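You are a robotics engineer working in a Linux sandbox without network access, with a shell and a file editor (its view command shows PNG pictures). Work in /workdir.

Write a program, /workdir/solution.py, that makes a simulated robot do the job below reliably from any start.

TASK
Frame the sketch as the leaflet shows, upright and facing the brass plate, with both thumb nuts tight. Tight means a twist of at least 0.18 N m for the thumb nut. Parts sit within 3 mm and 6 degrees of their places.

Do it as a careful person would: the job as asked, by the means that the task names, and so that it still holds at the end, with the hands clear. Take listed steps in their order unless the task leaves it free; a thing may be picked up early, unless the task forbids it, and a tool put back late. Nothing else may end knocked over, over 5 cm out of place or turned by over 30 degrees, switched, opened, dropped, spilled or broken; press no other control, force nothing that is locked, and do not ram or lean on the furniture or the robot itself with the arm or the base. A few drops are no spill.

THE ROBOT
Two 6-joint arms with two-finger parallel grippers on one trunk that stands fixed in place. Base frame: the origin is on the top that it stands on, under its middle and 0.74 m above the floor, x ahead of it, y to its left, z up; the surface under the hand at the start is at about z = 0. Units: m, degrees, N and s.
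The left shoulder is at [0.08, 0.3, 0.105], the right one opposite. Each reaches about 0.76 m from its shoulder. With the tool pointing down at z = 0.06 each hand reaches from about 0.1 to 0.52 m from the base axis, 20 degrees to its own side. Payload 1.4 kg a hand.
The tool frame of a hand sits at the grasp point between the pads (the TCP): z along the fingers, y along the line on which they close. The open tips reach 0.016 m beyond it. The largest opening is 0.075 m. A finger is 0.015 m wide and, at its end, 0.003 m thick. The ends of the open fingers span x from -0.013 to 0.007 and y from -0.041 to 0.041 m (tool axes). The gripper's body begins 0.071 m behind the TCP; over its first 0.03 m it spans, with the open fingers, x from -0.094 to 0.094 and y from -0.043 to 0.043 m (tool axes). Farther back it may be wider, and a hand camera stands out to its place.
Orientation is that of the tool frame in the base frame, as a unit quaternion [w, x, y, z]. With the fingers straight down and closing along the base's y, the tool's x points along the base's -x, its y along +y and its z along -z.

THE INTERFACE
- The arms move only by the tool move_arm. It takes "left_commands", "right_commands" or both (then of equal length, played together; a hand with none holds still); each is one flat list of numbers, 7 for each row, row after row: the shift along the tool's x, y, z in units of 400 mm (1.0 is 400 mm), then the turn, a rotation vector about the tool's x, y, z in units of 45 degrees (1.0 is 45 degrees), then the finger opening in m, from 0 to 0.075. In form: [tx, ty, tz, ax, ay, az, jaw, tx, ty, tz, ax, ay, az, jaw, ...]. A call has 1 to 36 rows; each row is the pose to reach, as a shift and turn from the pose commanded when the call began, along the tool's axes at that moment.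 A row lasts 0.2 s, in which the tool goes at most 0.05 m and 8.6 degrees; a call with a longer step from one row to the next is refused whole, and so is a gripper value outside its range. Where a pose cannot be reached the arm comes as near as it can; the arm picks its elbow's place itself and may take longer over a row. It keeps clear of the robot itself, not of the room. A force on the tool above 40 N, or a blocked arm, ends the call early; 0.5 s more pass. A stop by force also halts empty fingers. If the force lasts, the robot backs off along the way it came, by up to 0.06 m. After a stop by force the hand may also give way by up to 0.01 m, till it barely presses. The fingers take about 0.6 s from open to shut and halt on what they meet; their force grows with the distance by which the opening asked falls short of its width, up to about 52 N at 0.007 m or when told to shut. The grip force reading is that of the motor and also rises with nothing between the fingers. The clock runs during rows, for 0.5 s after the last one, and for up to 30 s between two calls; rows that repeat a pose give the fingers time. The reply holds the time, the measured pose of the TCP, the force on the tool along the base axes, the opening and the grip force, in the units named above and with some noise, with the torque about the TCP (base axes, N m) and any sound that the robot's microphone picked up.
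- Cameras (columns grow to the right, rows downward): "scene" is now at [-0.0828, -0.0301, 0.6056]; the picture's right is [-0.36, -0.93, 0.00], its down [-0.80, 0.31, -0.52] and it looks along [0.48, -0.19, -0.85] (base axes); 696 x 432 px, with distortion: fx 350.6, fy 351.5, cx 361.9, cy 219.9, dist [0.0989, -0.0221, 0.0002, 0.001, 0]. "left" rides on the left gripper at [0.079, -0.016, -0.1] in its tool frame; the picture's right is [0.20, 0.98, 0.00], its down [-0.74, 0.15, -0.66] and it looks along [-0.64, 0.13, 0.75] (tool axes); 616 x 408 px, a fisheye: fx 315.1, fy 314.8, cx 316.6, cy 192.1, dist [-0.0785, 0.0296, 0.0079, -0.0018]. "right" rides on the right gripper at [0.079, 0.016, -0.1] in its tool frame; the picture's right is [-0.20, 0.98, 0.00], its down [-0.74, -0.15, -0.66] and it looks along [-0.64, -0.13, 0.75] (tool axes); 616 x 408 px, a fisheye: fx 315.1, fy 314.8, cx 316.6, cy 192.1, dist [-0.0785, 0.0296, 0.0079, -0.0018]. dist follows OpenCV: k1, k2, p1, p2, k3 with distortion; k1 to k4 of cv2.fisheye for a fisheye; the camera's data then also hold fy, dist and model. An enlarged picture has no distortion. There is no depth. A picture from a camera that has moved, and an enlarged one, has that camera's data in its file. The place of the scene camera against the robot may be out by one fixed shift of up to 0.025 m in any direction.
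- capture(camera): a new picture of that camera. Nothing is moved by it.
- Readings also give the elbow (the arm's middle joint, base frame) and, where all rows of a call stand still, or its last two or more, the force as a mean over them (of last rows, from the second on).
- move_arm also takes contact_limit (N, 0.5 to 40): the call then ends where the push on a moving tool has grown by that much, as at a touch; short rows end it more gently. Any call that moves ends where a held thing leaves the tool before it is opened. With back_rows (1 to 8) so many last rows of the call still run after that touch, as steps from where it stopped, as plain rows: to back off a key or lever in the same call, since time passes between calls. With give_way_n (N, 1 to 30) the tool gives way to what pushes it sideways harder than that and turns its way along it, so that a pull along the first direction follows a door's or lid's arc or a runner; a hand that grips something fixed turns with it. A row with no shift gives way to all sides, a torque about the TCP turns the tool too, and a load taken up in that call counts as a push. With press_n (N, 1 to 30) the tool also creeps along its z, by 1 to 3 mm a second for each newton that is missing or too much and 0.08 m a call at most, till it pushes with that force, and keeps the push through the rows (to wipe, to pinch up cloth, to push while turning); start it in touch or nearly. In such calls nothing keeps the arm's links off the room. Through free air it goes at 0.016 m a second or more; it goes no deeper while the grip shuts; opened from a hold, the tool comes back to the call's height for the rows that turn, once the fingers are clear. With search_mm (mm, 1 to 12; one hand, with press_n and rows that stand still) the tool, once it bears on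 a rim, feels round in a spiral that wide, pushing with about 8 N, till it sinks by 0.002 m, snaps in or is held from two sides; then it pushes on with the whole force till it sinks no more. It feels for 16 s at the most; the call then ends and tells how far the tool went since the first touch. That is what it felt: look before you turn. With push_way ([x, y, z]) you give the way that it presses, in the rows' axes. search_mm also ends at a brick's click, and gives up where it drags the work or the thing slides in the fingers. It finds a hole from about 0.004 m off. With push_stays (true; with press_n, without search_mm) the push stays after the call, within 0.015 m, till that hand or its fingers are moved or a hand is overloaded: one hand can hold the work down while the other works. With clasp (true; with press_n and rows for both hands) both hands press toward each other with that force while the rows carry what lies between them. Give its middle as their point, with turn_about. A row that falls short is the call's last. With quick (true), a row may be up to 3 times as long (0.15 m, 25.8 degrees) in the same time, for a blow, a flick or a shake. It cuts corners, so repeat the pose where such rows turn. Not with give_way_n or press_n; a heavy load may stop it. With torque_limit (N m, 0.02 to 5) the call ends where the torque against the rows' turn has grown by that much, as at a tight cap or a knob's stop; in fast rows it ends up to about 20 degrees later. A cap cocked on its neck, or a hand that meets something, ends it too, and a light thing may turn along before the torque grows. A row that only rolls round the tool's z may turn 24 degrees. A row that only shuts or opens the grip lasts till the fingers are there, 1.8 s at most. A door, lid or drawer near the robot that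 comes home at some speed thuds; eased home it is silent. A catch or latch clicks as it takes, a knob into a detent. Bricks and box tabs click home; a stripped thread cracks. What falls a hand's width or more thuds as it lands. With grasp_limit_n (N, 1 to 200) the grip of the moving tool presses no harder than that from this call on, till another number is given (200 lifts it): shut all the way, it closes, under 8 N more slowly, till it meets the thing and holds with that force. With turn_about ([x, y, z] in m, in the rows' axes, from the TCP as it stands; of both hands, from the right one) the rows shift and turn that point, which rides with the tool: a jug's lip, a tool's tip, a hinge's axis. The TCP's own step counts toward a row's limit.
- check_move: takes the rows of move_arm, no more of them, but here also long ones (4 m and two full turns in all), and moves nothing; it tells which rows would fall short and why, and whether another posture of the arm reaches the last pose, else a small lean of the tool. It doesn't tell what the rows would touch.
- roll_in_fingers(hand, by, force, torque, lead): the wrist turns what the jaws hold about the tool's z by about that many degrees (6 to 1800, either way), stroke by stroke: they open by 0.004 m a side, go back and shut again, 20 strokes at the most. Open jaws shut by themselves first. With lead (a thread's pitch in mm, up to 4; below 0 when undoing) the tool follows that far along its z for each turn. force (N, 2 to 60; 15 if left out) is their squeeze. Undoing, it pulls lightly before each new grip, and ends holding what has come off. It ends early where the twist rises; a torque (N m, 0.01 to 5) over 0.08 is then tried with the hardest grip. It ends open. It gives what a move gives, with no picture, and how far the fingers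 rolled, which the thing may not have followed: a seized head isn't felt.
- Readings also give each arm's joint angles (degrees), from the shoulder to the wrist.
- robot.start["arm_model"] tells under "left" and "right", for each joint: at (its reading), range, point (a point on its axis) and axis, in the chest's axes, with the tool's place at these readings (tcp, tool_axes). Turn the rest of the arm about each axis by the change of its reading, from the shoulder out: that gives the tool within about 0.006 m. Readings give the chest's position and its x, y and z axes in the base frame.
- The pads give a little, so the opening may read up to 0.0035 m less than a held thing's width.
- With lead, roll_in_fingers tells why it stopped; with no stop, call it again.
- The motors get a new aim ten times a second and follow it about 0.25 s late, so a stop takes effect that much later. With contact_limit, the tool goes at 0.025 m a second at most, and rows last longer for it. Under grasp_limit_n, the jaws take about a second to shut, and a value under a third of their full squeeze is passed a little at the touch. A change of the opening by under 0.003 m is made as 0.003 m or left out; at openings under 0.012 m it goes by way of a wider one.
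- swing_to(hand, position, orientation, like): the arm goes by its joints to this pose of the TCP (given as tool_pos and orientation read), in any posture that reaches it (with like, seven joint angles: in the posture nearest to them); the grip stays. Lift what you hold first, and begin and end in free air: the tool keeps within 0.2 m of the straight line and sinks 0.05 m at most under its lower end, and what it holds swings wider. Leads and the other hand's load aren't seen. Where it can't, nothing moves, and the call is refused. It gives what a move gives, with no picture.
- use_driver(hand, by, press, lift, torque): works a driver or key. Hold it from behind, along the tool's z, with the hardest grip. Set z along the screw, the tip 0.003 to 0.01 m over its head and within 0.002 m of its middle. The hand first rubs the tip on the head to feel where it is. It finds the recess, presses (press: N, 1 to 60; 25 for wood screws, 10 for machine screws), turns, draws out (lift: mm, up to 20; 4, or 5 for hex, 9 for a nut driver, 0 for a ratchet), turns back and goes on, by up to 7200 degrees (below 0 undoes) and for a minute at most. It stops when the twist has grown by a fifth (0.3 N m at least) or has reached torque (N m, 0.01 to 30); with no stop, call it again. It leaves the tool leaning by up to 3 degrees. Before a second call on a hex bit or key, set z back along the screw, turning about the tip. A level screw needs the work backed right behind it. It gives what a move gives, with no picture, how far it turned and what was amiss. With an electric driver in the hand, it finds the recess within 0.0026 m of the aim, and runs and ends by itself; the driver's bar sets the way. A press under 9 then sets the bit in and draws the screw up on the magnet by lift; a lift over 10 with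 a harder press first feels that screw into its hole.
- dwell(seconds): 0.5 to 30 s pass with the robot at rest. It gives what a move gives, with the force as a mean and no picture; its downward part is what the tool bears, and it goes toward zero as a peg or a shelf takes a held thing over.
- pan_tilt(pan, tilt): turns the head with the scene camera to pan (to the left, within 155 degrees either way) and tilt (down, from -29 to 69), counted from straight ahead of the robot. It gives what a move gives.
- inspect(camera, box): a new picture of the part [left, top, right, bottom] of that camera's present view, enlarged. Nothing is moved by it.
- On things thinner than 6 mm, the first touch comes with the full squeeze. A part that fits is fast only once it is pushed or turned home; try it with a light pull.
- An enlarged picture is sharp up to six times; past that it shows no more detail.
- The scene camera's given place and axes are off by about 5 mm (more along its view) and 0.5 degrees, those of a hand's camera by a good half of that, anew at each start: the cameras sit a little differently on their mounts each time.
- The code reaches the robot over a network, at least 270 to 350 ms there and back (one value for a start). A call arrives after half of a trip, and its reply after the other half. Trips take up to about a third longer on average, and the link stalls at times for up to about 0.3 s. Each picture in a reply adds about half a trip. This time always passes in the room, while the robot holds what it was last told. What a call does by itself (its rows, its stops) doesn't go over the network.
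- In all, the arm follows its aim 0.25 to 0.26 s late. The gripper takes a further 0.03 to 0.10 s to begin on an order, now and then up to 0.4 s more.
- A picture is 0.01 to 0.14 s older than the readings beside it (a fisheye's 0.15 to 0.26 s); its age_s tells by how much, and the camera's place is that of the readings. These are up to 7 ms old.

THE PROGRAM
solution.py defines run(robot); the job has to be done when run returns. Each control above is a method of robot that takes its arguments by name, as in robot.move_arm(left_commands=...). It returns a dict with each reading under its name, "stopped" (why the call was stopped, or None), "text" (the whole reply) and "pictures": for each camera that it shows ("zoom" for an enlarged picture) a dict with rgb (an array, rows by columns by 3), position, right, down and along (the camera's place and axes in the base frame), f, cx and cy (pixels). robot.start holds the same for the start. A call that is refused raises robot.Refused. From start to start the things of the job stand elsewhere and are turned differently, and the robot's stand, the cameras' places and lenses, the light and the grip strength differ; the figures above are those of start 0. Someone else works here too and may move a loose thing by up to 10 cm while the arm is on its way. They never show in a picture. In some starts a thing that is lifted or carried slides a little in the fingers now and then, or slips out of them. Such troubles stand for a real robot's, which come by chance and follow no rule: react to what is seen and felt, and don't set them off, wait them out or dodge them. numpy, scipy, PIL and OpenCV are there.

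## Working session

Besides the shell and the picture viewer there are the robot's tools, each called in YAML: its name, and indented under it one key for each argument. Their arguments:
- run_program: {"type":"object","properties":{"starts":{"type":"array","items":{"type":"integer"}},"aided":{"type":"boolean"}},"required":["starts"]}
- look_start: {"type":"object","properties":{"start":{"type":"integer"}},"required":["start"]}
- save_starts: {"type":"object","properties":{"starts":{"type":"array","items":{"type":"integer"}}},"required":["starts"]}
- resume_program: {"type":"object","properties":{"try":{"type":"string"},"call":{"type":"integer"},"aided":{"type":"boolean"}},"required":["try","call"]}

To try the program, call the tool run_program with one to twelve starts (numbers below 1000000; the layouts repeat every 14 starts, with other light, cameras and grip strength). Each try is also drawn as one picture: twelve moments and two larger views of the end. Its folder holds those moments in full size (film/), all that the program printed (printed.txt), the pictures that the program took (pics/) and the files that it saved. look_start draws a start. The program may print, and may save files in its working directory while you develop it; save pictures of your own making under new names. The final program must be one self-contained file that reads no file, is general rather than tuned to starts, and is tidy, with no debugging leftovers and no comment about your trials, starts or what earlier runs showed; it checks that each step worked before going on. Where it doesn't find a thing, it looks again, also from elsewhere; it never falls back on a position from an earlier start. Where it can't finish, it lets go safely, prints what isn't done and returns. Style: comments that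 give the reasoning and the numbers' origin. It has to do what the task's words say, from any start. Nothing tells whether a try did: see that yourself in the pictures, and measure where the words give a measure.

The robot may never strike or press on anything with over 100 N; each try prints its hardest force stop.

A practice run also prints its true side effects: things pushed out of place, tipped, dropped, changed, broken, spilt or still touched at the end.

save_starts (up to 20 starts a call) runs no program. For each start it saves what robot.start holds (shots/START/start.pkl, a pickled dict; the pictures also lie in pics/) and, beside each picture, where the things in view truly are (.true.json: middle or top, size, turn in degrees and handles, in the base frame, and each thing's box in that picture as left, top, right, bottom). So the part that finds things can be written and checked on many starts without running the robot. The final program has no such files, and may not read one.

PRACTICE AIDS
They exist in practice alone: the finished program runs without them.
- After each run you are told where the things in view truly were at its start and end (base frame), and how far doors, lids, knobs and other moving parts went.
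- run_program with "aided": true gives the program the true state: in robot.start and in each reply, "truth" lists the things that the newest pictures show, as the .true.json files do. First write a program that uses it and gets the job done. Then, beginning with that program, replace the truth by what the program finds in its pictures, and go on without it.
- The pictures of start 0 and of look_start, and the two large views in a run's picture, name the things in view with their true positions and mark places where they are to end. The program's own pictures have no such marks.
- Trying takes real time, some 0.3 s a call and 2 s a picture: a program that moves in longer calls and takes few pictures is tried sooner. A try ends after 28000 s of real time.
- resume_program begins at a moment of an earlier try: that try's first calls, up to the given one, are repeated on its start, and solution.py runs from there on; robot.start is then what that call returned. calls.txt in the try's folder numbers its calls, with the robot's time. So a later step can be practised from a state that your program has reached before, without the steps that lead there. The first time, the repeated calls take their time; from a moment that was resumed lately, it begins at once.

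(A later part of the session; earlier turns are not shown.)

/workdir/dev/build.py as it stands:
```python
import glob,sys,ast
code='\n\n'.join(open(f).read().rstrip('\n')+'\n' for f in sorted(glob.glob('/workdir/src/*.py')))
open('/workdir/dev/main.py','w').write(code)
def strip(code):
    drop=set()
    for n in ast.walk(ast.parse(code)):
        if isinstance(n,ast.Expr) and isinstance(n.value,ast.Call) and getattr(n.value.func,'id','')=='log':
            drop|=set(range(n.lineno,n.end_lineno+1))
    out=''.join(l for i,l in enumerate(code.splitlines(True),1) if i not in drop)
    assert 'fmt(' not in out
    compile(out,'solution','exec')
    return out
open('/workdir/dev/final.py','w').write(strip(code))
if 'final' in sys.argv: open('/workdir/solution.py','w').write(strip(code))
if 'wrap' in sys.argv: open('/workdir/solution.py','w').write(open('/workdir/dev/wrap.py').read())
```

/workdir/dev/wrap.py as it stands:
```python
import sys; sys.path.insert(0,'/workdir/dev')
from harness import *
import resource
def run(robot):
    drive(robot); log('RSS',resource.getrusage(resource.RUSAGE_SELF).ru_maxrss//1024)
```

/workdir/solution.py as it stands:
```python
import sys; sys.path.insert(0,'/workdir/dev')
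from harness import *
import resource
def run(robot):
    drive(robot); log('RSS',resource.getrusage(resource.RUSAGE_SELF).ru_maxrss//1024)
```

```bash
cd /workdir && cat src/10_* src/30_* src/50_*
```

```text
# ---------------------------------------------------------------- poses
# Metres and radians throughout. A pose is a 4x4 matrix; most helpers take stacks of them.

MM, DEG = 1e-3, np.pi / 180
EX, EY, EZ = np.eye(3)


def pose(R=np.eye(3), p=(0, 0, 0)):
    M = np.eye(4)
    M[:3, :3], M[:3, 3] = R, p
    return M


def shift(x=0.0, y=0.0, z=0.0):
    return pose(p=(x, y, z))


def spin(axis, angle):
    """Turn about x, y or z (axis 0, 1, 2); the angle may be an array."""
    angle = np.asarray(angle, float)
    M = np.tile(np.eye(4), angle.shape + (1, 1))
    i, j = (axis + 1) % 3, (axis + 2) % 3
    M[..., i, i] = M[..., j, j] = np.cos(angle)
    M[..., j, i] = np.sin(angle)
    M[..., i, j] = -M[..., j, i]
    return M


def inv(M):
    out = np.zeros_like(M)
    out[..., :3, :3] = np.swapaxes(M[..., :3, :3], -1, -2)
    out[..., :3, 3] = -np.einsum("...ji,...j->...i", M[..., :3, :3], M[..., :3, 3])
    out[..., 3, 3] = 1
    return out


def apply(M, points):
    """Points (n, 3) under one pose or under a stack of poses."""
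    offset = M[:3, 3] if M.ndim == 2 else M[..., None, :3, 3]
    return np.asarray(points) @ np.swapaxes(M[..., :3, :3], -1, -2) + offset


def step(d):
    """The pose of a small move d = (shift, rotation vector)."""
    return pose(Rotation.from_rotvec(d[3:]).as_matrix(), d[:3])


def unstep(M):
    return np.r_[M[:3, 3], Rotation.from_matrix(M[:3, :3]).as_rotvec()]


def between(A, B, fractions):
    d = unstep(inv(A) @ B)
    return np.array([A @ step(d * f) for f in fractions])


def adjoint(M):
    """Takes small moves in the axes of M to moves in the axes that M is given in."""
    R, out = M[:3, :3], np.zeros((6, 6))
    out[:3, :3] = out[3:, 3:] = R
    out[:3, 3:] = np.cross(M[:3, 3], R.T).T
    return out


def on_table(x, y, yaw):
    return shift(x, y) @ spin(2, yaw)


def heading(v):
    return np.arctan2(v[..., 1], v[..., 0])


def norm(v):
    return np.linalg.norm(v, axis=-1)


def box_corners(lo, hi):
    return np.array(list(itertools.product(*zip(lo, hi))), float)


# ---------------------------------------------------------------- the arm's geometry
# Link lengths and ranges are those of robot.start["arm_model"], with the joints renamed
# (turn, shoulder, elbow, wrist pitch, wrist yaw, roll) and the left arm's mirrored signs undone.

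FOOT = {"left": (0.06, 0.3, 0.105), "right": (0.06, -0.3, 0.105)}
LINKS = [((0, 0, 0), 2), ((0.02, 0, 0), 1), ((0, 0, 0.264), 1),
         ((-0.06, 0, 0.245), 1), ((0, 0, 0.074), 0), ((0, 0, 0), 2)]
TCP = np.array([0.044, 0, 0.1663])
Q_LOW = np.array([-148, -88, 26, -88, -88, -118]) * DEG   # elbow: 12 degrees short of straight
Q_HIGH = np.array([148, 118, 175, 88, 88, 118]) * DEG
DOWN = spin(1, np.pi)                                     # fingers down, the camera toward -x


def link_frames(hand, q):
    """Frames of the six links and of the tool, (..., 7, 4, 4)."""
    q, M, frames = np.asarray(q), shift(*FOOT[hand]), []
    for i, (offset, axis) in enumerate(LINKS):
        M = M @ shift(*offset) @ spin(axis, q[..., i])
        frames.append(M)
    return np.stack(frames + [M @ shift(*TCP)], -3)


def forward(hand, q):
    return link_frames(hand, q)[..., 6, :, :]


def inverse(hand, M):
    """Joint angles (elbow up) for tool poses; out of reach gives a straight elbow, which is out of range."""
    wrist = M[..., :3, 3] - M[..., :3, :3] @ TCP - FOOT[hand]
    turn = heading(wrist)
    R = spin(2, -turn) @ M
    pitch = np.arctan2(R[..., 0, 2], R[..., 2, 2]) % (2 * np.pi)
    yaw = np.arcsin(np.clip(-R[..., 1, 2], -1, 1))
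    roll = np.arctan2(R[..., 1, 0], R[..., 1, 1])
    out = norm(wrist[..., :2]) - 0.02 - 0.074 * np.sin(pitch)
    up = wrist[..., 2] - 0.074 * np.cos(pitch)
    a, b = 0.264, np.hypot(0.245, 0.06)
    bend = np.arccos(np.clip((out ** 2 + up ** 2 - a * a - b * b) / (2 * a * b), -1, 1))
    shoulder = np.arctan2(out, up) - np.arctan2(b * np.sin(bend), a + b * np.cos(bend))
    elbow = bend + np.arctan2(0.06, 0.245)
    return np.stack([turn, shoulder, elbow, pitch - shoulder - elbow, yaw, roll], -1)


def range_left(q):
    """How far the tightest joint is from its end."""
    return np.minimum(q - Q_LOW, Q_HIGH - q).min(-1)


def joint_axes(frames):
    return np.stack([frames[..., i, :3, axis] for i, (_, axis) in enumerate(LINKS)], -2)


def joint_twists(frames):
    """6x6: how each joint moves what lies beyond it, as a small move about the origin."""
    axes = joint_axes(frames)
    return np.hstack([np.cross(frames[:6, :3, 3], axes), axes]).T


def gravity_load(frames):
    """Rough torque of the arm's own weight on each joint (N m); only its trend matters."""
    places, axes = frames[..., :3, 3], joint_axes(frames)
    load = np.zeros(axes.shape[:-1])
    for link, mass in ((1, 1.4), (2, 1.0), (3, 0.8), (5, 0.9)):
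        middle = (places[..., link, :] + places[..., link + 1, :]) / 2
        torque = np.cross(middle[..., None, :] - places[..., :link + 1, :], -9.81 * mass * EZ)
        load[..., :link + 1] += (torque * axes[..., :link + 1, :]).sum(-1)
    return load
# ---------------------------------------------------------------- what is where
# The readings are several degrees and millimetres off, and the parts fit within one millimetre.
# So one Kalman filter holds the errors of arms and cameras together with the parts' poses.
# Everything that has a pose is a node: locate() gives that pose and how it moves with the state.

def spread(shift_mm, turn_deg):
    """Six standard deviations for a pose."""
    return np.r_[np.broadcast_to(shift_mm, 3) * MM, np.broadcast_to(turn_deg, 3) * DEG]


class Belief:
    def __init__(self):
        self.x, self.P = np.zeros(0), np.zeros((0, 0))

    def add(self, sigmas):
        block = slice(len(self.x), len(self.x) + len(sigmas))
        self.x, self.P = np.pad(self.x, (0, len(sigmas))), np.pad(self.P, (0, len(sigmas)))
        self.loosen(block, sigmas)
        return block

    def loosen(self, block, sigmas):
        self.P[block, block] += np.diag(np.square(sigmas))

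    def fade(self, block, keep, sigmas):
        """Keeps that share of what is known of the block and draws the rest anew."""
        keep = np.broadcast_to(keep, len(sigmas))
        self.x[block] *= keep
        self.P[block] *= keep[:, None]
        self.P[:, block] *= keep
        self.loosen(block, sigmas * np.sqrt(1 - keep ** 2))

    def update(self, node, viewer, misfit):
        """misfit(pose of node as viewer sees it) gives residuals of unit spread and their slopes."""
        prior = self.x.copy()
        for _ in range(3):
            M, H = relation(node, viewer)
            residuals, slopes = misfit(M)
            weight = slopes.T @ slopes
            gain = self.P @ H.T @ np.linalg.inv(np.eye(6) + weight @ H @ self.P @ H.T)
            self.x = prior + gain @ (weight @ H @ (self.x - prior) - slopes.T @ residuals)
        self.P -= gain @ weight @ H @ self.P
        self.P = (self.P + self.P.T) / 2


def relation(node, viewer):
    """The node's pose in the viewer's axes, and how the state moves it along its own axes."""
    (M, J), (V, K) = node.locate(), viewer.locate()
    return inv(V) @ M, adjoint(inv(M)) @ (J - K)


class Node:
    """Something that rides on a parent node. The table is the node without a parent."""

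    def __init__(self, belief, parent=None, local=np.eye(4), sigmas=np.zeros(6)):
        self.belief, self.parent, self.local = belief, parent, local
        self.block = belief.add(sigmas)

    def locate(self):
        if self.parent is None:
            return np.eye(4), np.zeros((6, len(self.belief.x)))
        M, J = self.parent.locate()
        M = M @ self.local @ step(self.belief.x[self.block])
        J[:, self.block] += adjoint(M)
        return M, J

    @property
    def pose(self):
        return self.locate()[0]

    def seen_from(self, viewer):
        return inv(viewer.pose) @ self.pose

    def doubt(self, viewer):
        """Covariance of the pose relative to the viewer, along the node's own axes."""
        H = relation(self, viewer)[1]
        return H @ self.belief.P @ H.T

    def put(self, parent, local, sigmas=np.zeros(6)):
        """Starts anew from a guess."""
        self.parent, self.local = parent, local
        self.belief.fade(self.block, 0.0, sigmas)

    def hand_to(self, parent, twin=np.eye(4)):
        """Rides on that parent from now on, without moving. A twin gives a symmetric part other axes."""
        belief = self.belief
        M, H = relation(self, parent)
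        self.parent, self.local, H = parent, M @ twin, adjoint(inv(twin)) @ H
        belief.x[self.block] = 0
        belief.P[self.block] = H @ belief.P
        belief.P[:, self.block] = belief.P @ H.T

    def loosen(self, sigmas, axes=np.eye(4)):
        """It may have moved by that much, along axes that are given in its own."""
        root = adjoint(axes) * sigmas
        self.belief.P[self.block, self.block] += root @ root.T


class Tool(Node):
    """The true tool frame: each joint is off by a constant, by sag under load,
    by a bend that changes slowly with the posture, and by its play."""
    PLAY, BEND = np.full(6, 0.1 * DEG), np.full(6, 0.2 * DEG)

    def __init__(self, belief, hand):
        self.belief, self.hand = belief, hand
        self.q = None
        self.foot = belief.add(spread(12, (1, 1, 0.3)))
        self.offset = belief.add(np.array([1.5, 1.5, 1.5, 3, 3, 3]) * DEG)
        self.sag = belief.add(np.array([0, 0.1, 0.1, 0.3, 0.3, 0.3]) * DEG)   # per N m
        self.bend, self.play = belief.add(self.BEND), belief.add(self.PLAY)

    def read(self, q):
        if self.q is not None:
            moved = np.abs(q - self.q) / DEG
            self.belief.fade(self.play, np.exp(-moved / 2), self.PLAY)
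            self.belief.fade(self.bend, np.exp(-(moved + moved[1:4].mean()) / 80), self.BEND)
        self.q = q

    def unsettle(self):
        self.belief.loosen(self.bend, 2 * self.BEND)

    def error(self, q):
        x = self.belief.x
        return x[self.offset] + x[self.bend] + x[self.play] + x[self.sag] * gravity_load(link_frames(self.hand, q))

    def frames(self, q):
        """The true frames of links and tool at the readings q."""
        return step(self.belief.x[self.foot]) @ link_frames(self.hand, q + self.error(q))

    def readings_for(self, M):
        """The readings at which the tool truly has the poses M."""
        true = inverse(self.hand, inv(step(self.belief.x[self.foot])) @ M)
        return true - self.error(true - self.belief.x[self.offset])

    def locate(self):
        frames = self.frames(self.q)
        twists = joint_twists(frames)
        J = np.zeros((6, len(self.belief.x)))
        J[:, self.foot] = np.eye(6)
        J[:, self.offset] = J[:, self.bend] = J[:, self.play] = twists
        J[:, self.sag] = twists * gravity_load(frames)
        return frames[6], J


class Part(Node):
    """lift is the fingers' last stretch down to it, and its first way up."""

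    def __init__(self, belief, name, shape, grips=(), lift=0.04, mass=0.04):
        super().__init__(belief)
        self.name, self.shape, self.grips, self.lift, self.mass = name, shape, grips, lift, mass
        self.turns = 0.0   # of a nut on its rod

    @property
    def found(self):
        return self.parent is not None and (not isinstance(self.parent, Part) or self.parent.found)

    @property
    def heavy(self):
        return self.mass > 0.2

    def rest(self, M):
        """The pose M, moved over the table's origin."""
        return shift(*-apply(M, self.shape.middle)[:2]) @ M

    def slide(self, mm, degrees):
        """It may have moved that far over the table."""
        self.loosen(spread((mm, mm, 0.1), (0.05, 0.05, degrees)), pose(self.pose[:3, :3].T, self.shape.middle))

    def corners(self):
        return apply(self.pose, np.vstack([box_corners(*box) for box in self.shape.hull]))
# ---------------------------------------------------------------- the arm
# Its bulk is a set of balls (x, y, z, radius), fitted to its outline in pictures.

def finger_balls():
    """One finger, a flat triangle that thickens toward the palm, with its pad at y = 0."""
    balls = []
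    for z, x0, x1, thick in ((14, -6, 6, 4), (9, -10, 7, 4.5), (3, -14, 7, 6), (-4, -20, 8, 7.5), (-13, -30, 9, 10),
                             (-24, -42, 9, 14), (-37, -60, 10, 19), (-50, -80, 11, 24), (-64, -94, 11, 28)):
        r = thick / 2
        balls += [(x, r, z, r) for x in np.linspace(x0 + r, x1 - r, int((x1 - x0) / (1.7 * r)) + 1)]
    return np.array(balls) * MM


FINGER = finger_balls()
PALM = np.array([(x, y, -82, 21) for x in (-74, -53, -32, -11) for y in (-24, 0, 24)]
                + [(-44, 0, z, 32) for z in (-115, -145, -175)] + [(-78, 0, -102, 22)]) * MM
CAMERA = np.array([(88, 17, -112, 18)] + [(x, 8 + x / 10, -119, 9) for x in (0, 16, 32, 48, 64)]) * MM
LIMBS = [np.array(balls) * MM for balls in (
    [(0, 0, -75, 55), (20, 0, -10, 60)],
    [(0, 0, 264, 60), (0, 0, 215, 56)] + [(0, 0, z, 42) for z in (165, 125, 85, 45)],
    [(-55, 0, 40, 56)] + [(-60, 0, z, 40) for z in (90, 130, 170, 210)] + [(-60, 0, 245, 48)],
    [(0, 0, 40, 42), (-45, 0, 74, 40), (-72, 0, 74, 42)])]
POLE = np.array([(0, 0, 0, 62)] + [(-0.28 * z, 0, z, 30) for z in range(50, 450, 35)]) * MM   # it carries the head

# A slowly moving joint trails its command by this much, and by 0.14 degrees more for each N m that it bears.
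FRICTION = np.array([0.45, 0.17, 0.15, 0.75, 0.8, 0.68]) * DEG
STIFFNESS = np.array([80, 80, 80, 10, 10, 10])   # N m a radian, from the sag under a known weight
OPEN = 0.075


class Trouble(Exception):
    """A step went wrong, but may be tried again."""


class Stopped(Trouble):
    """The robot ended a move early."""


class FellShort(Stopped):
    """A row was out of reach."""


class Camera(Node):
    def __init__(self, name, data, parent, local, sigmas):
        super().__init__(parent.belief, parent, local, sigmas)
        self.name, self.lens, self.table_colour = name, Lens(data), None


class Arm:
    def __init__(self, robot, belief, hand):
        self.robot, self.hand = robot, hand
        self.tool = Tool(belief, hand)
        self.note(robot.start)
        self.aim = self.q             # the joint angles last commanded
        self.lost = False             # a stop has made them uncertain
        self.trim = np.zeros(6)       # what a command needs on top to end where it says
        self.jaw = min(self.width, OPEN)
        self.load = None
        data = robot.start["pictures"][hand]
        mounting = inv(forward(hand, self.q)) @ given_pose(data)
        self.camera = Camera(hand, data, self.tool, mounting, spread((2.5, 2.5, 5), 0.35))

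    @property
    def q(self):
        return self.tool.q

    def note(self, reply):
        j = np.array(reply[self.hand + "_joint angles"])
        mirror = -1 if self.hand == "left" else 1
        q = np.array([mirror * j[0], j[1], j[3], j[4], mirror * (j[5] - 90), mirror * j[6]]) * DEG
        # The angles are rounded more coarsely than the TCP's place, so the latter corrects them.
        frames = link_frames(self.hand, q)
        slopes = (adjoint(shift(*-frames[6, :3, 3])) @ joint_twists(frames))[:3]
        miss = reply[self.hand + "_tool_pos"] - frames[6, :3, 3]
        self.tool.read(q + slopes.T @ np.linalg.solve(slopes @ slopes.T + 0.01 * np.eye(3), miss))
        self.width, self.reply = reply[self.hand + "_width"], reply

    def hand_balls(self, width):
        """Fingers first, in the tool's axes."""
        finger, mirror = FINGER + np.multiply.outer(width, [(0, 0.5, 0, 0)]), (1, -1, 1, 1)
        rest = np.vstack([PALM, CAMERA * (mirror if self.hand == "left" else 1)])
        return np.concatenate([finger, finger * mirror, np.broadcast_to(rest, finger.shape[:-2] + rest.shape)], -2)

    def balls(self, q, width):
        """The hand's balls, then the limbs' from the wrist back to the foot. The width may be one for each posture."""
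        frames = self.tool.frames(q)
        groups = [(6, self.hand_balls(width))] + list(enumerate(LIMBS))[::-1]
        centres = np.concatenate([apply(frames[..., link, :, :], balls[..., :3]) for link, balls in groups], -2)
        return centres, np.concatenate([self.hand_balls(0), *LIMBS[::-1]])[:, 3]

    def fingers(self, width):
        """The centres and radii of the fingers' balls where the hand is now."""
        balls = self.hand_balls(width)[..., :2 * len(FINGER), :]
        return apply(self.tool.pose, balls[..., :3]), balls[..., 3]

    @property
    def foot(self):
        return self.tool.frames(self.q)[0, :3, 3]

    def give(self, q):
        """How far the soft joints yield to the weight in the hand."""
        if self.load is None:
            return 0 * q
        frames = link_frames(self.hand, q)
        middle = apply(frames[..., 6, :, :] @ self.load.local, [self.load.shape.middle])
        torque = np.cross(middle - frames[..., :6, :3, 3], -9.81 * self.load.mass * EZ)
        return (torque * joint_axes(frames)).sum(-1) / STIFFNESS

    def would_reach(self, poses, jaw):
        stops = np.vstack([self.aim, self.tool.readings_for(np.array(poses))])
        path = np.vstack([np.linspace(a, b, 13)[1:] for a, b in zip(stops, stops[1:])])
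        moves = np.array([unstep(M) for M in inv(forward(self.hand, self.aim)) @ forward(self.hand, path)])
        for before, turn in zip(moves[:, 3:], moves[1:, 3:]):
            if norm(turn - before) > np.pi:   # it has wrapped round at a half turn
                turn *= 1 - 2 * np.pi / norm(turn)
        rows = np.c_[moves[:, :3] / 0.4, moves[:, 3:] / (45 * DEG), np.full(len(moves), jaw)]
        try:
            return "fall short" not in self.robot.check_move(**{self.hand + "_commands": rows.ravel().tolist()})["text"]
        except self.robot.Refused:
            return False

    def play(self, path, **options):
        """Commands one row for each set of joint angles."""
        path = np.array(path)
        # A command beyond a joint's end would be changed by the robot, and the rows would then count from elsewhere.
        stops = np.vstack([self.aim, np.clip(path + self.trim - self.give(path), Q_LOW + 0.5 * DEG, Q_HIGH - 0.5 * DEG)])
        poses = forward(self.hand, stops)
        moves = np.array([unstep(M) for M in inv(poses[:-1]) @ poses[1:]])
        counts = np.maximum(norm(moves[:, :3]) / 0.047, norm(moves[:, 3:]) / (8.2 * DEG)).astype(int) + 1   # a row's limits
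        path = np.vstack([np.linspace(a, b, n + 1)[1:] for a, b, n in zip(stops, stops[1:], counts)])
        while len(path):
            moves = np.array([unstep(M) for M in inv(forward(self.hand, self.aim)) @ forward(self.hand, path[:36])])
            # A rotation vector wraps round at a half turn, so a call ends well before that.
            moves = moves[np.maximum.accumulate(norm(moves[:, 3:])) < 120 * DEG]
            rows = np.c_[moves[:, :3] / 0.4, moves[:, 3:] / (45 * DEG), np.full(len(moves), self.jaw)]
            try:
                reply = self.robot.move_arm(**{self.hand + "_commands": rows.ravel().tolist()}, **options)
            except self.robot.Refused as refusal:
                raise Trouble(f"a move was refused ({refusal})")
            self.note(reply)
            self.aim, path = path[len(moves) - 1], path[len(moves):]
            if reply["stopped"]:
                self.lose_aim()
                raise Stopped(reply["stopped"])
            if "out of reach" in reply["text"]:
                self.lose_aim()
                # The command now lies at a joint's end, though friction holds the joint short of it.
                self.aim = np.select([self.aim < Q_LOW + 3 * DEG, self.aim > Q_HIGH - 3 * DEG], [Q_LOW, Q_HIGH], self.aim)
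                raise FellShort("the arm fell short")

    def lose_aim(self):
        """After a stop the robot has set a command of its own. The motors' effort tells how far off that lies."""
        frames = link_frames(self.hand, self.q)
        effort = np.r_[self.reply[self.hand + "_contact_force"], self.reply[self.hand + "_torque"]]
        self.aim = self.q - effort @ adjoint(shift(*-frames[6, :3, 3])) @ joint_twists(frames) / STIFFNESS
        self.lost = True

    def find_aim(self):
        """In free air, the arm settles where the command truly is."""
        for _ in range(2 * self.lost):
            goal = np.clip(self.wanted, Q_LOW + 4 * DEG, Q_HIGH - 4 * DEG)
            self.rock(goal)
            self.aim = self.aim + self.q - goal
        self.lost = False

    @property
    def wanted(self):
        """The readings that the present command stands for."""
        return self.aim - self.trim + self.give(self.aim)

    def levelled(self, q, held):
        """These postures, changed so that the base in the hand doesn't tilt sideways.
        From about 6 degrees on, it would swing round the rod that it hangs by."""
        hands = self.tool.frames(q)[:, 6]
        loads = hands @ held
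        hands[:, :3, :3] = (loads @ spin(0, -np.arctan2(loads[:, 2, 1], loads[:, 2, 2])) @ inv(held))[:, :3, :3]
        return self.tool.readings_for(hands)

    def glide(self, *stops):
        """Through these joint angles in free air, easing in and out at each."""
        heavy = self.load is not None and self.load.heavy
        path, pace = [self.wanted], 1.0 if self.load is None else 0.4 if heavy else 0.7
        for stop in stops:
            start = path[-1]
            poses = forward(self.hand, np.linspace(start, stop, 9))
            moves = np.array([unstep(M) for M in inv(poses[:-1]) @ poses[1:]])
            # At the eased move's fastest, a row goes 40 mm or turns 7 degrees.
            rows = 8 * np.pi / 2 * max(norm(moves[:, :3]).max() / 0.04, norm(moves[:, 3:]).max() / (7 * DEG))
            fractions = (1 - np.cos(np.linspace(0, np.pi, int(rows / pace) + 3)[1:])) / 2
            path += list(start + np.outer(fractions, stop - start))
        path = np.array(path[1:] + path[-1:])
        self.play(self.levelled(path, self.load.seen_from(self.tool)) if heavy else path)

    def friction(self, q):
        return FRICTION + 0.14 * DEG * abs(gravity_load(link_frames(self.hand, q)) + self.give(q) * STIFFNESS)

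    def follow(self, path, **options):
        """Keeps close to a path of readings, each joint commanded ahead by its friction."""
        travel = np.gradient(np.vstack([self.q, path]), axis=0)[1:] * len(path)
        led = path + self.friction(path) * np.clip(travel / (0.4 * DEG), -1, 1)
        self.play([*led, *[led[-1]] * 4, path[-1]], **options)

    def straight(self, M, mm_a_row=6):
        """Takes the true tool along a straight line to the pose M."""
        move = unstep(inv(self.tool.pose) @ M)
        rows = int(max(norm(move[:3]) / (mm_a_row * MM), norm(move[3:]) / (mm_a_row * 0.5 * DEG))) + 2
        path = self.tool.readings_for(between(self.tool.pose, M, np.arange(1, rows + 1) / rows))
        if range_left(path).min() < -1.5 * DEG:
            raise Trouble("a straight move is out of reach")
        self.follow(np.clip(path, Q_LOW, Q_HIGH))

    def rock(self, q, rocked=True):
        """Friction would leave each joint up to a degree short. Rocking them about the goal, less and less,
        leaves about a tenth."""
        if abs(q - self.wanted).max() > 1.5 * DEG:
            self.glide(q)
        swings = np.convolve(np.repeat([1.5, -1.4, 1.3, -1.2, 1.1, -1, 0.9, -0.8, 0.7, -0.6, 0.5, 0], 3), [0.5, 0.5])[:36]
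        self.play(q + np.outer(swings, np.maximum(self.friction(q) * (1.1, 0.8, 1.15, 1, 1.1, 1.3), 0.5 * DEG) * rocked))

    def settle(self, q, joints=6):
        """Rocks the first so many joints to these readings. What they still miss is put down to the trim."""
        rocked = np.arange(6) < joints
        self.rock(q, rocked)
        miss = (q - self.q) * rocked
        self.trim = np.clip(self.trim + np.where(abs(miss) > 0.25 * DEG, 0.85, 0.4) * miss, -2.5 * DEG, 2.5 * DEG)

    def point_slopes(self, point):
        """How each joint moves a point that rides with the tool: 3x6."""
        return (adjoint(shift(*-point)) @ joint_twists(self.tool.frames(self.q)))[:3]

    def dip(self, points, depths):
        """Lowers each point by at least its depth, by the shoulder alone. At the shoulder's height
        that is straight down, and friction, which holds the other joints, can't lead it astray."""
        turn = max(-depth / self.point_slopes(point)[2, 1] for point, depth in zip(points, depths))
        self.follow(self.q + np.outer(np.linspace(0, turn, 7)[1:], np.eye(6)[1]))

    def tug(self, M):
        """Takes the tool to the pose M with something that drags on the table. Left to themselves, the soft joints
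        would yield so as to press that down, so they get the lead of a level pull, which grows until it is enough."""
        for newtons in (4, 6, 8, 10):
            way = (M - self.tool.pose)[:3, 3] * (1, 1, 0)
            if norm(way) > 0.01:
                path = self.tool.readings_for(between(self.tool.pose, M, np.linspace(0, 1, 20)))
                self.follow(path + newtons * way / norm(way) @ self.point_slopes(M[:3, 3]) / STIFFNESS)
                log("tugged", (M - self.tool.pose)[:3, 3] / MM, self.reply["right_contact_force"], self.width)
                self.play([self.q] * 3)

    def rise(self, height):
        """Straight up by that much, or as far as the joints allow."""
        path = self.tool.readings_for(np.array([shift(z=z) @ self.tool.pose for z in np.linspace(0, height, 10)[1:]]))
        path = path[np.minimum.accumulate(range_left(path)) > min(range_left(self.q) - 1.5 * DEG, 0)]
        if len(path):
            with contextlib.suppress(FellShort):
                self.follow(np.clip(path, Q_LOW, Q_HIGH))

    def set_jaw(self, width):
        self.jaw = min(width, OPEN)
        self.play([self.wanted] * 4)
```

```bash
cd /workdir && cat src/70_*
```

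```text
# ---------------------------------------------------------------- where the arm can go

def on_the_table(points):
    """The part of the top on which things may be put down."""
    return (points[..., 0] > 0.0) & (points[..., 1] > -0.56)


class Room:
    """What the arm has to keep clear of. places maps parts to their poses, real or imagined.
    The robot itself keeps the hand off its foot, mostly by less than the usual berth."""

    def __init__(self, scene, places, berth=0.02):
        self.scene, self.arm, self.places, self.berth, self.foot = scene, scene.arm, places, berth, scene.arm.foot
        self.boxes = [(inv(M), (lo + hi) / 2, (hi - lo) / 2) for part, M in places.items() for lo, hi in part.shape.hull]
        idle = np.c_[scene.idle_arm.balls(scene.idle_arm.q, OPEN)]
        self.balls = np.vstack([idle[idle[:, 3] > 12 * MM] + (0, 0, 0, 10 * MM), POLE])

    @classmethod
    def now(cls, scene, without=(), berth=0.02):
        return cls(scene, {part: part.pose for part in scene.parts() if part not in (scene.arm.load, *without)}, berth)

    def changed(self, places, without=()):
        places = {**self.places, **places}
        return Room(self.scene, {part: M for part, M in places.items() if part not in without}, self.berth)

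    def gaps(self, centres, radii):
        """The distance from each ball to the nearest thing, the table aside."""
        x, y, z = np.moveaxis(centres, -1, 0)
        # The leaflet leans back just beyond the farthest part; other work lies to the left of the parts.
        far, left = self.scene.bounds
        gap = np.minimum(np.maximum(far + 0.35 * z - x, z - 0.28), np.maximum(left - y, z - 0.11))
        off = centres - self.foot * (1, 1, 0)
        column = np.maximum(norm(off[..., :2]) - 0.058, z - 0.16)
        plate = norm(np.maximum(abs(off) - (0.046, 0.11, 0.016), 0))
        gap = np.minimum(gap, np.minimum(column, plate) - self.berth)
        flat = centres.reshape(-1, 3)
        chunks = np.array_split(flat, len(flat) // 5000 + 1)
        gap = np.minimum(gap.ravel(), np.concatenate([(cdist(chunk, self.balls[:, :3]) - self.balls[:, 3]).min(1)
                                                      for chunk in chunks]))
        low = flat[:, 2] < 0.25
        flat, nearest = flat[low], gap[low]
        for M, middle, half in self.boxes:
            nearest = np.minimum(nearest, norm(np.maximum(abs(apply(M, flat) - middle) - half, 0)))
        gap[low] = nearest
        return gap.reshape(x.shape) - radii

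    def clearance(self, q, width, load=None, held=None, table=0.0):
        """The least gap at each posture. held is the load's pose in the tool; table is added to gaps above it."""
        frames, (centres, radii) = self.arm.tool.frames(q), self.arm.balls(q, width)
        centres, radii = centres[..., :-5, :], radii[:-5]   # the last five make up the shoulder
        if load is not None:
            skin = apply(frames[..., 6, :, :] @ held, load.shape.skin)
            centres, radii = np.concatenate([skin, centres], -2), np.r_[np.full(skin.shape[-2], 1 * MM), radii]
        # All but the last twelve, which make up the limbs, may meet the upper arm.
        off = apply(inv(frames[..., 1, :, :]), centres[..., :-12, :])
        off[..., 2] -= np.clip(off[..., 2], 0, 0.264)
        own = (norm(off) - 0.045 - radii[:-12]).min(-1) - min(self.berth, 0)
        return np.minimum(np.minimum(self.gaps(centres, radii), centres[..., 2] - radii + table).min(-1), own)

    def route(self, start, goal, width, load=None, held=None):
        """Joint angles to stop at on a clear way to the goal, or None.
        A load stays over the bare table where it can, and a heavy one stays low."""
        rng, tool, heavy = np.random.default_rng(0), self.arm.tool, load is not None and load.heavy
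        ends = self.clearance(np.array([start, goal]), width, load, held)

        def via(fraction, wildness):
            q = start + fraction * (goal - start)
            if load is not None and rng.uniform() < 0.3:   # drawn in toward the arm's foot
                hand = tool.frames(q)[6]
                q = tool.readings_for(shift(*rng.uniform(0, 0.5) * (self.foot - hand[:3, 3])[:2]) @ hand)
                wildness /= 4
            change = rng.normal(size=6) * wildness * np.array([25, 20, 20, 0, 15, 40]) * DEG
            change[1:3] -= rng.uniform(0, 1, 2) ** (1 + (load is not None)) * np.array([30, 12]) * DEG
            change[3] = -change[1] - change[2]
            return np.clip(q + change, Q_LOW + 3 * DEG, Q_HIGH - 3 * DEG)

        def cost(way):
            stops = np.array([start, *way])
            length = norm(np.diff(stops, axis=0) * (1, 1.5, 1.5, 0.5, 0.5, 0.4)).sum()
            if load is None:
                return length
            hands = tool.frames(np.vstack([np.linspace(a, b, 12) for a, b in zip(stops, way)]))[:, 6]
            skin = apply(hands @ held, load.shape.skin[::5])
            over_things = ((self.scene.floor(skin, load) > 0) | ~on_the_table(skin)).any(1)
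            run = norm(np.diff(skin.mean(1), axis=0))
            return length + 12 * run @ over_things[1:] + (25 if heavy else 5) * hands[:, 2, 3].max()

        def clear(way, margin, tight_for):
            stops = [start, *way]
            path = np.vstack([np.linspace(a, b, int(abs(b - a).max() / (2.5 * DEG)) + 2) for a, b in zip(stops, way)])
            if heavy:
                path = self.arm.levelled(path, held)
                if range_left(path).min() < min(range_left(path[[0, -1]]).min(), 2 * DEG):
                    return False
            run = np.r_[0, np.cumsum(norm(np.diff(forward(self.arm.hand, path)[:, :3, 3], axis=0)))]
            # Near its ends the way may be as tight as they are.
            near_ends = np.maximum(ends + 0.2 * (np.c_[run, run[-1] - run] - tight_for), np.minimum(ends, 6 * MM))
            need = np.minimum(margin, near_ends.min(1)) - 2 * MM
            return all((self.clearance(path[part], width, load, held) > need[part]).all()
                       for part in (slice(2, None, 5), slice(None)))

        for margin, wildness, tight_for in ((0.02, 0.25, 0), (0.02, 1.0, 0), (0.012, 0.6, 0),
                                            (0.014, 0.2, 0.04), (0.01, 0.5, 0.06)):
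            ways = [[via(rng.uniform(), wildness), goal] for _ in range(80)]
            ways += [[via(rng.uniform(-0.1, 0.3), wildness / 2), via(rng.uniform(0.7, 1.1), wildness / 2), goal]
                     for _ in range(140)]
            for way in sorted([[goal], *ways], key=lambda way: cost(way) + 0.1 * len(way)):
                if clear(way, margin, tight_for):
                    return way
        return None


# ---------------------------------------------------------------- grips

class Grip:
    """The tool's pose on a part. With turn 0 the fingers close along the part's y and lean toward its +x."""

    def __init__(self, x, z, turn, lean, width, cost, back=0, roll=0):
        self.pose = (shift(x * MM, 0, z * MM) @ spin(2, turn * DEG) @ spin(1, -lean * DEG) @ DOWN
                     @ shift(z=-back * MM) @ spin(2, roll * DEG))
        self.width, self.lean, self.cost = width * MM, lean, cost
        self.opening = max(width + 20, 32) * MM   # on the way to the part


def side_grip(z, turn, lean, cost, back=0):
    """The face with the grooves makes a poorer hold."""
    across_grooves = turn % 180 > 0
    return Grip(0, z, turn, lean, 24 if across_grooves else 36, cost + 0.3 * across_grooves, back)


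def low_height(lean):
    """The TCP's height (mm) at which the fingertips, 16 mm beyond it and 12 mm wide, stay 3 mm above the table."""
    return 3 + 16 * np.cos(lean * DEG) + 6 * abs(np.sin(lean * DEG))


QUARTERS = (0, 90, 180, 270)
# The wrist can't point the fingers straight down above about 0.18 m, so tall lifts need a leaning grip.
SIDE_GRIPS = [side_grip(82, turn, lean, abs(abs(lean) - 28) / 20 + back / 8, back)
              for turn in QUARTERS for lean in range(-56, 64, 7) for back in (0, 8)]
# Taken lower down, it can be lifted even from beside the arm's foot.
SIDE_GRIPS += [side_grip(z, turn, lean, (100 - z) / 5) for z in (67, 52) for turn in QUARTERS for lean in range(-28, 29, 14)]
# Straight across its middle, a lying side can be taken anywhere, but not stood up.
SIDE_GRIPS += [side_grip(51, turn, lean, 12, back=8) for turn in QUARTERS for lean in (-90, 90)]
RAIL_GRIPS = [Grip(x, low_height(lean), turn, lean, 36, abs(lean - 10) / 20 + abs(x) / 25)
              for turn in (0, 180) for x in (-40, -20, 0, 20, 40) for lean in range(-20, 41, 10)]
# Leaning by 15 degrees puts the wrist right above the nut, so that the arm hardly moves while it turns it.
NUT_GRIPS = [Grip(0, low_height(lean), 0, lean, 26, abs(lean - 15) / 6) for lean in (15, 25, 0, -7, -15, -30)]
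# A dropped nut may lie on its edge or upside down. Near the table the hand can lean by 47 degrees toward its
# camera and by 43 the other way, so one carry by the fingertips turns the nut over by a quarter.
NUT_GRIPS += [Grip(0, z, 180 * (lean < 0), lean, 26, 8, back=12)
              for z, lean in ((11.5, 47), (11.5, -43), (7, 137), (7, -133))]
# These only take it to where there is room for that: by its knurl, or by its two faces.
NUT_GRIPS += [Grip(0, 7 if abs(lean) > 135 else 10.5, 180 * (lean < 0), lean, 26, 8, back=8)
              for lean in (65, 105, 165, -75, -105, -165)]
NUT_GRIPS += [Grip(0, 9, 0, 90, 18, 8, back=8, roll=roll) for roll in (90, -90)]
# The base is too wide for the jaws. Pinched along its length, a rod bears its weight without swinging.
BASE_GRIPS = [Grip(x, 100, turn, lean, 6, abs(lean) / 10)
              for x in (-79, 79) for turn in (90, 270) for lean in (-15, 0, 15, 30)]


def sheet_grips(*heights):
    """Sheets are taken near the top edge, so that the fingers needn't go far in between them."""
    return [Grip(-way * x, z, 90 - way * 90, lean, 2.9, abs(lean - 28) / 15 + x / 40 + (96 - z) / 14)
            for z in heights for way in (1, -1) for x in (0, 20, 40) for lean in range(14, 57, 7)]


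def grip_costs(room, part, poses, rise, roughly=False):
    """For each of the part's poses and each grip, how awkward it is to hold it there and rise above;
    infinite if it can't be done. Roughly, only the arm's reach counts."""
    grips = part.grips
    hands = np.asarray(poses)[..., None, :, :] @ np.array([grip.pose for grip in grips])
    q = room.arm.tool.readings_for(np.stack([hands, shift(z=rise) @ hands]))
    spare = range_left(q).min(0) / DEG
    # A wrist turned far sideways nears its singular posture.
    costs = np.where(spare > 2.5, np.maximum(9 - spare, 0) / 2 + abs(q[..., 4]).max(0) ** 2, np.inf)
    costs[abs(hands[..., 2, 1]) > 0.25] = np.inf   # the fingers have to close on a nearly level line
    fine = np.isfinite(costs)
    if fine.any() and not roughly:
        openings = np.broadcast_to([grip.opening for grip in grips], fine.shape)[fine]
        gap = room.changed({}, without=[part]).clearance(q[:, fine], openings, table=6 * MM).min(0) / MM
        costs[fine] += np.where(gap > 4, np.maximum(12 - gap, 0) / 3, np.inf)
    return costs + [grip.cost / 2 for grip in grips]


def pick_costs(room, part, poses, roughly=False, lift=None):
    """Likewise for taking it up: one row for each of its twins."""
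    poses = np.asarray(poses)[..., None, :, :] @ np.array(part.shape.twins)
    return grip_costs(room, part, poses, lift or part.lift, roughly)


@dataclass
class Carry:
    cost: float
    twin: np.ndarray   # which of the part's look-alike poses the grip refers to
    grip: Grip
    goal: np.ndarray


def best_carry(part, picks, places, goals):
    """Joins pick_costs with the grip_costs at the goals."""
    costs = picks[:, None] + places
    twin, goal, grip = np.unravel_index(costs.argmin(), costs.shape)
    return Carry(costs.min(), part.shape.twins[twin], part.grips[grip], goals[goal])


def free_spots(room, part, rest):
    """Poses on the table with room about them, and how much each is to be avoided."""
    radius, azimuth, yaw = np.mgrid[0.2:0.42:0.035, -80:90:8, 0:360:30].reshape(3, -1)
    spots = spin(2, azimuth * DEG) @ shift(1) @ spin(2, yaw * DEG)
    spots[:, :2, 3] = spots[:, :2, 3] * radius[:, None] + room.foot[:2]
    skin = apply(rest, part.shape.skin)
    outline = apply(spots, skin[skin[:, 2] < 2 * MM]) + 0.01 * EZ
    gap = room.changed({}, without=[part]).gaps(outline, 0).min(1)
    fine = (gap > 0.025) & on_the_table(outline).all(1)
    spots, costs = spots[fine] @ rest, (np.maximum(0.07 - gap, 0) * 40 + abs(radius - 0.29) * 8)[fine]
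    costs += 3 * norm(spots[:, :2, 3] - part.pose[:2, 3])
    return spots[np.argsort(costs)[:360]], np.sort(costs)[:360]


def plan_stopover(room, part, picks, places=None, later=None):
    """A carry to a spot on the table from which the goal is in easy reach, or else to any good spot.
    places are the grip_costs at the goal; later is the other arm's room, if that is to take the part from there."""
    def total(spots, roughly):
        there = grip_costs(room, part, spots, part.lift, roughly)
        again = pick_costs(later or room, part, spots, roughly or later is not None).min(-2)
        onward = again.min(-1) if places is None else np.minimum((again + places.min(0)).min(-1), again.min(-1) + 20)
        return (picks.min(0) + there).min(-1) + np.minimum(onward, 30), there

    # What has toppled is stood up if that can be done.
    for rest in itertools.chain(*part.shape.rests):
        spots, costs = free_spots(room, part, rest)
        rough = np.concatenate([total(some, True)[0] for some in np.array_split(spots, len(spots) // 30 + 1)])
        for batch in np.array_split(np.argsort(costs + rough), len(spots) // 12 + 1)[:8]:
            totals, there = total(spots[batch], False)
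            if np.isfinite(totals).any():
                best = (totals + costs[batch]).argmin()
                carry = best_carry(part, picks, there[best, None], spots[batch[best], None])
                carry.cost = totals[best] + costs[batch[best]]
                return carry
    return None


# ---------------------------------------------------------------- where to build the frame
# The parts' seats in the base's axes, and from how far above they are lowered.

SIDE_SEATS = {end: shift(end * (ROD_X - HOLE_X), 0, POCKET_FLOOR) @ spin(2, (1 - end) * np.pi / 2) for end in (1, -1)}
SHEET_SEATS = [shift(0, groove * GROOVE_PITCH, BASE_TOP) for groove in (1, 0, -1)]
RAIL_SEAT = shift(z=SIDE_TOP)
NUT_SEATS = {end: shift(end * ROD_X, 0, SIDE_TOP + 14 * MM) for end in (1, -1)}
SIDE_RISE, SHEET_RISE, RAIL_RISE, NUT_RISE = (ROD_TOP - POCKET_FLOOR + 5 * MM, SIDE_TOP - BASE_TOP + 14 * MM,
                                              ROD_TOP - SIDE_TOP + 5 * MM, ROD_TOP - SIDE_TOP - 9 * MM)


def building_costs(scene, room, sites, roughly):
    """How awkward all steps would be with the base at these sites (at one site, unless roughly)."""
    costs = 0
    for seat in SIDE_SEATS.values():
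        costs += grip_costs(room, scene.sides[0], sites @ seat, SIDE_RISE, roughly).min(-1)
    if not roughly:
        room = room.changed({side: sites @ seat for side, seat in zip(scene.sides, SIDE_SEATS.values())})
    for sheet, seat in zip(scene.sheets, SHEET_SEATS):
        picks = pick_costs(room, sheet, scene.stance(sheet), roughly).min(0)
        costs += (picks + grip_costs(room, sheet, sites @ seat, SHEET_RISE, roughly)).min(-1)
        room = room.changed({}, without=[sheet])
    costs += grip_costs(room, scene.rail, sites @ RAIL_SEAT, RAIL_RISE, roughly).min(-1)
    for seat in NUT_SEATS.values():
        turned = (sites @ seat)[..., None, :, :] @ np.array(scene.nuts[0].shape.twins)
        costs += grip_costs(room, scene.nuts[0], turned[..., ::2, :, :], NUT_RISE, roughly).min((-1, -2))
        # The fingers need a good part of a turn for each stroke.
        reach = range_left(room.arm.tool.readings_for(shift(z=6 * MM) @ turned @ NUT_GRIPS[0].pose))
        costs += 24 / np.maximum((reach > 2 * DEG).sum(-1) - 1, 0.1)
    # The head's camera sees the frame best to the left of the arm.
    azimuth = heading(sites[..., :2, 3] - room.foot[:2]) / DEG
    return costs + np.maximum(40 - azimuth, 0) / 6


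def gap_to_base(part, sites):
    """How far the part is from the base's outline, with the base at these sites."""
    skin = apply(inv(sites) @ part.pose, part.shape.skin[::3])
    return norm(np.maximum(abs(skin[..., :2]) - (0.105, 0.04), 0)).min(-1)


def plan_site(scene):
    """The site for the base, and the parts that have to make way for it."""
    base, room = scene.base, Room.now(scene, without=[scene.base])
    radius, azimuth, turn = np.mgrid[0.23:0.36:0.015, -60:85:6, 120:241:12].reshape(3, -1)
    sites = spin(2, azimuth * DEG) @ shift(1) @ spin(2, turn * DEG)
    sites[:, :2, 3] = sites[:, :2, 3] * radius[:, None] + room.foot[:2]
    outline = apply(sites, base.shape.skin[base.shape.skin[:, 2] == 0]) + 0.01 * EZ
    fixed = Room(scene, {scene.rack: scene.rack.pose})
    sites = sites[(fixed.gaps(outline, 0).min(1) > 0.022) & on_the_table(outline).all(1)]
    sites = np.concatenate([base.pose[None], sites])
    movable = [scene.rail, *scene.sides, *scene.nuts]
    blocked = np.array([gap_to_base(part, sites) < 0.025 for part in movable]).T
    blocked[0] = False
    effort = 3 * blocked.sum(1) + 5 * norm(sites[:, :2, 3] - base.pose[:2, 3]) + 2 * (np.arange(len(sites)) > 0)
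    # Only sites near the least effort can win, which saves working out the others.
    picks = pick_costs(room, base, base.pose)[0]
    effort += np.minimum((picks + grip_costs(room, base, sites, base.lift, True)).min(-1), 6) * (np.arange(len(sites)) > 0)
    rough = np.full(len(sites), np.inf)
    for batch in np.array_split(np.argsort(effort), len(sites) // 100 + 1):
        if effort[batch[0]] + 4 < rough.min():
            rough[batch] = effort[batch] + building_costs(scene, room, sites[batch], True)
    best, now = (np.inf, None, []), {part: min(pick_costs(Room.now(scene), part, part.pose).min(), 12) for part in movable}
    for i in np.argsort(rough)[:60]:
        if rough[i] < best[0]:
            moved = list(itertools.compress(movable, blocked[i]))
            there = room.changed({base: sites[i]}, without=moved)
            cost = effort[i] + building_costs(scene, there, sites[i], False)
            for part in movable if cost < best[0] else ():
                cost += now[part] if part in moved else min(pick_costs(there, part, part.pose).min(), 12)
            if cost < best[0]:
                log("site", round(rough[i], 1), round(cost, 1), round(effort[i], 1), fmt(sites[i]), len(moved))
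                best = (cost, sites[i], moved)
    return best[1:]


def plan_haul(scene, site, picks):
    """A carry of the base that has a clear way, the base's poses on that way, and the sides that have to
    make way for it. None if no one grip suits both ends."""
    base, room = scene.base, Room.now(scene, without=[scene.base], berth=0)
    costs = picks[0] + grip_costs(room, base, site, base.lift)
    for without in ([], scene.sides[:1], scene.sides[1:], scene.sides):
        for i in np.argsort(costs)[:min(np.isfinite(costs).sum(), 4)]:
            grip = base.grips[i]
            start, goal = room.arm.tool.readings_for(shift(z=base.lift) @ np.array([base.pose, site]) @ grip.pose)
            way = room.changed({}, without).route(start, goal, grip.width, base, inv(grip.pose))
            if way is not None:
                path = np.vstack([np.linspace(a, b, 8) for a, b in zip([start, *way], way)])
                return Carry(costs[i], np.eye(4), grip, site), room.arm.tool.frames(path)[:, 6] @ inv(grip.pose), without
    return None


def frame_moved(room, motion):
    """The room after the base has slid over the table, with what is mounted on it."""
    base = room.scene.base
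    return room.changed({part: motion @ M for part, M in room.places.items() if base in (part, part.parent)})


def plan_drag(room, motion):
    """The cost, the part and the grip by which the frame is best slid so: a side if it has one, or else a rod."""
    base, moved = room.scene.base, frame_moved(room, motion)
    options = []
    for handle in [side for side in room.scene.sides if side.parent is base] or [base]:
        costs = (grip_costs(room, handle, handle.pose, handle.lift)
                 + grip_costs(moved, handle, motion @ handle.pose, handle.lift))
        options.append((costs.min(), handle, handle.grips[costs.argmin()]))
    return min(options, key=lambda option: option[0])


def plan_retreat(room, part):
    """A short slide of the frame that leaves room for the hand at a part beside it, or None."""
    base = room.scene.base
    x, y, turn = np.mgrid[-0.12:0.13:0.03, -0.09:0.1:0.015, -30:31:10].reshape(3, -1)
    slides = spin(2, turn * DEG)
    slides[:, 0, 3], slides[:, 1, 3] = x, y
    outline = base.shape.skin[base.shape.skin[:, 2] == 0] + 0.01 * EZ
    swept = apply(base.pose @ np.array([between(np.eye(4), M, np.linspace(0, 1, 6)) for M in slides]), outline)
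    gaps = room.changed({}, [other for other in room.places if base in (other, other.parent)]).gaps(swept, 0)
    clear = (gaps > np.minimum(gaps[:, :1] - 1 * MM, 0.012)).all((1, 2)) & on_the_table(swept[:, -1]).all(1)
    travel = norm(swept[:, -1] - swept[:, 0]).max(1)
    best = (np.inf, None)
    for i in sorted(np.nonzero(clear & (travel > 1 * MM))[0], key=travel.__getitem__):
        motion = base.pose @ slides[i] @ inv(base.pose)
        if 30 * travel[i] < best[0]:
            # What leans on the base will come to lie otherwise; then all that can be done is to leave it room.
            blind = 50 - 500 * min(gap_to_base(part, motion @ base.pose), 0.06)
            cost = 30 * travel[i] + min(pick_costs(frame_moved(room, motion), part, part.pose).min(), blind)
            if cost < best[0]:
                best = min(best, (cost + plan_drag(room, motion)[0] / 4, motion), key=lambda option: option[0])
    return best[1]
```

```bash
cd /workdir && python dev/build.py final && python dev/lint.py && python -m py_compile solution.py && wc -l solution.py && grep -n "log(\|fmt(\|open(\|pickle\|truth\|import " solution.py; awk 'length>125' solution.py | wc -l; cp solution.py dev/solution_082.py
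```

```text
2539 solution.py
9:import contextlib
10:import functools
11:import itertools
12:from dataclasses import dataclass
14:import cv2
15:import numpy as np
16:from scipy.ndimage import gaussian_filter1d
17:from scipy.optimize import linprog
18:from scipy.spatial.distance import cdist
19:from scipy.spatial.transform import Rotation
597:        self.log = np.log(self.plain + 8)
0
```

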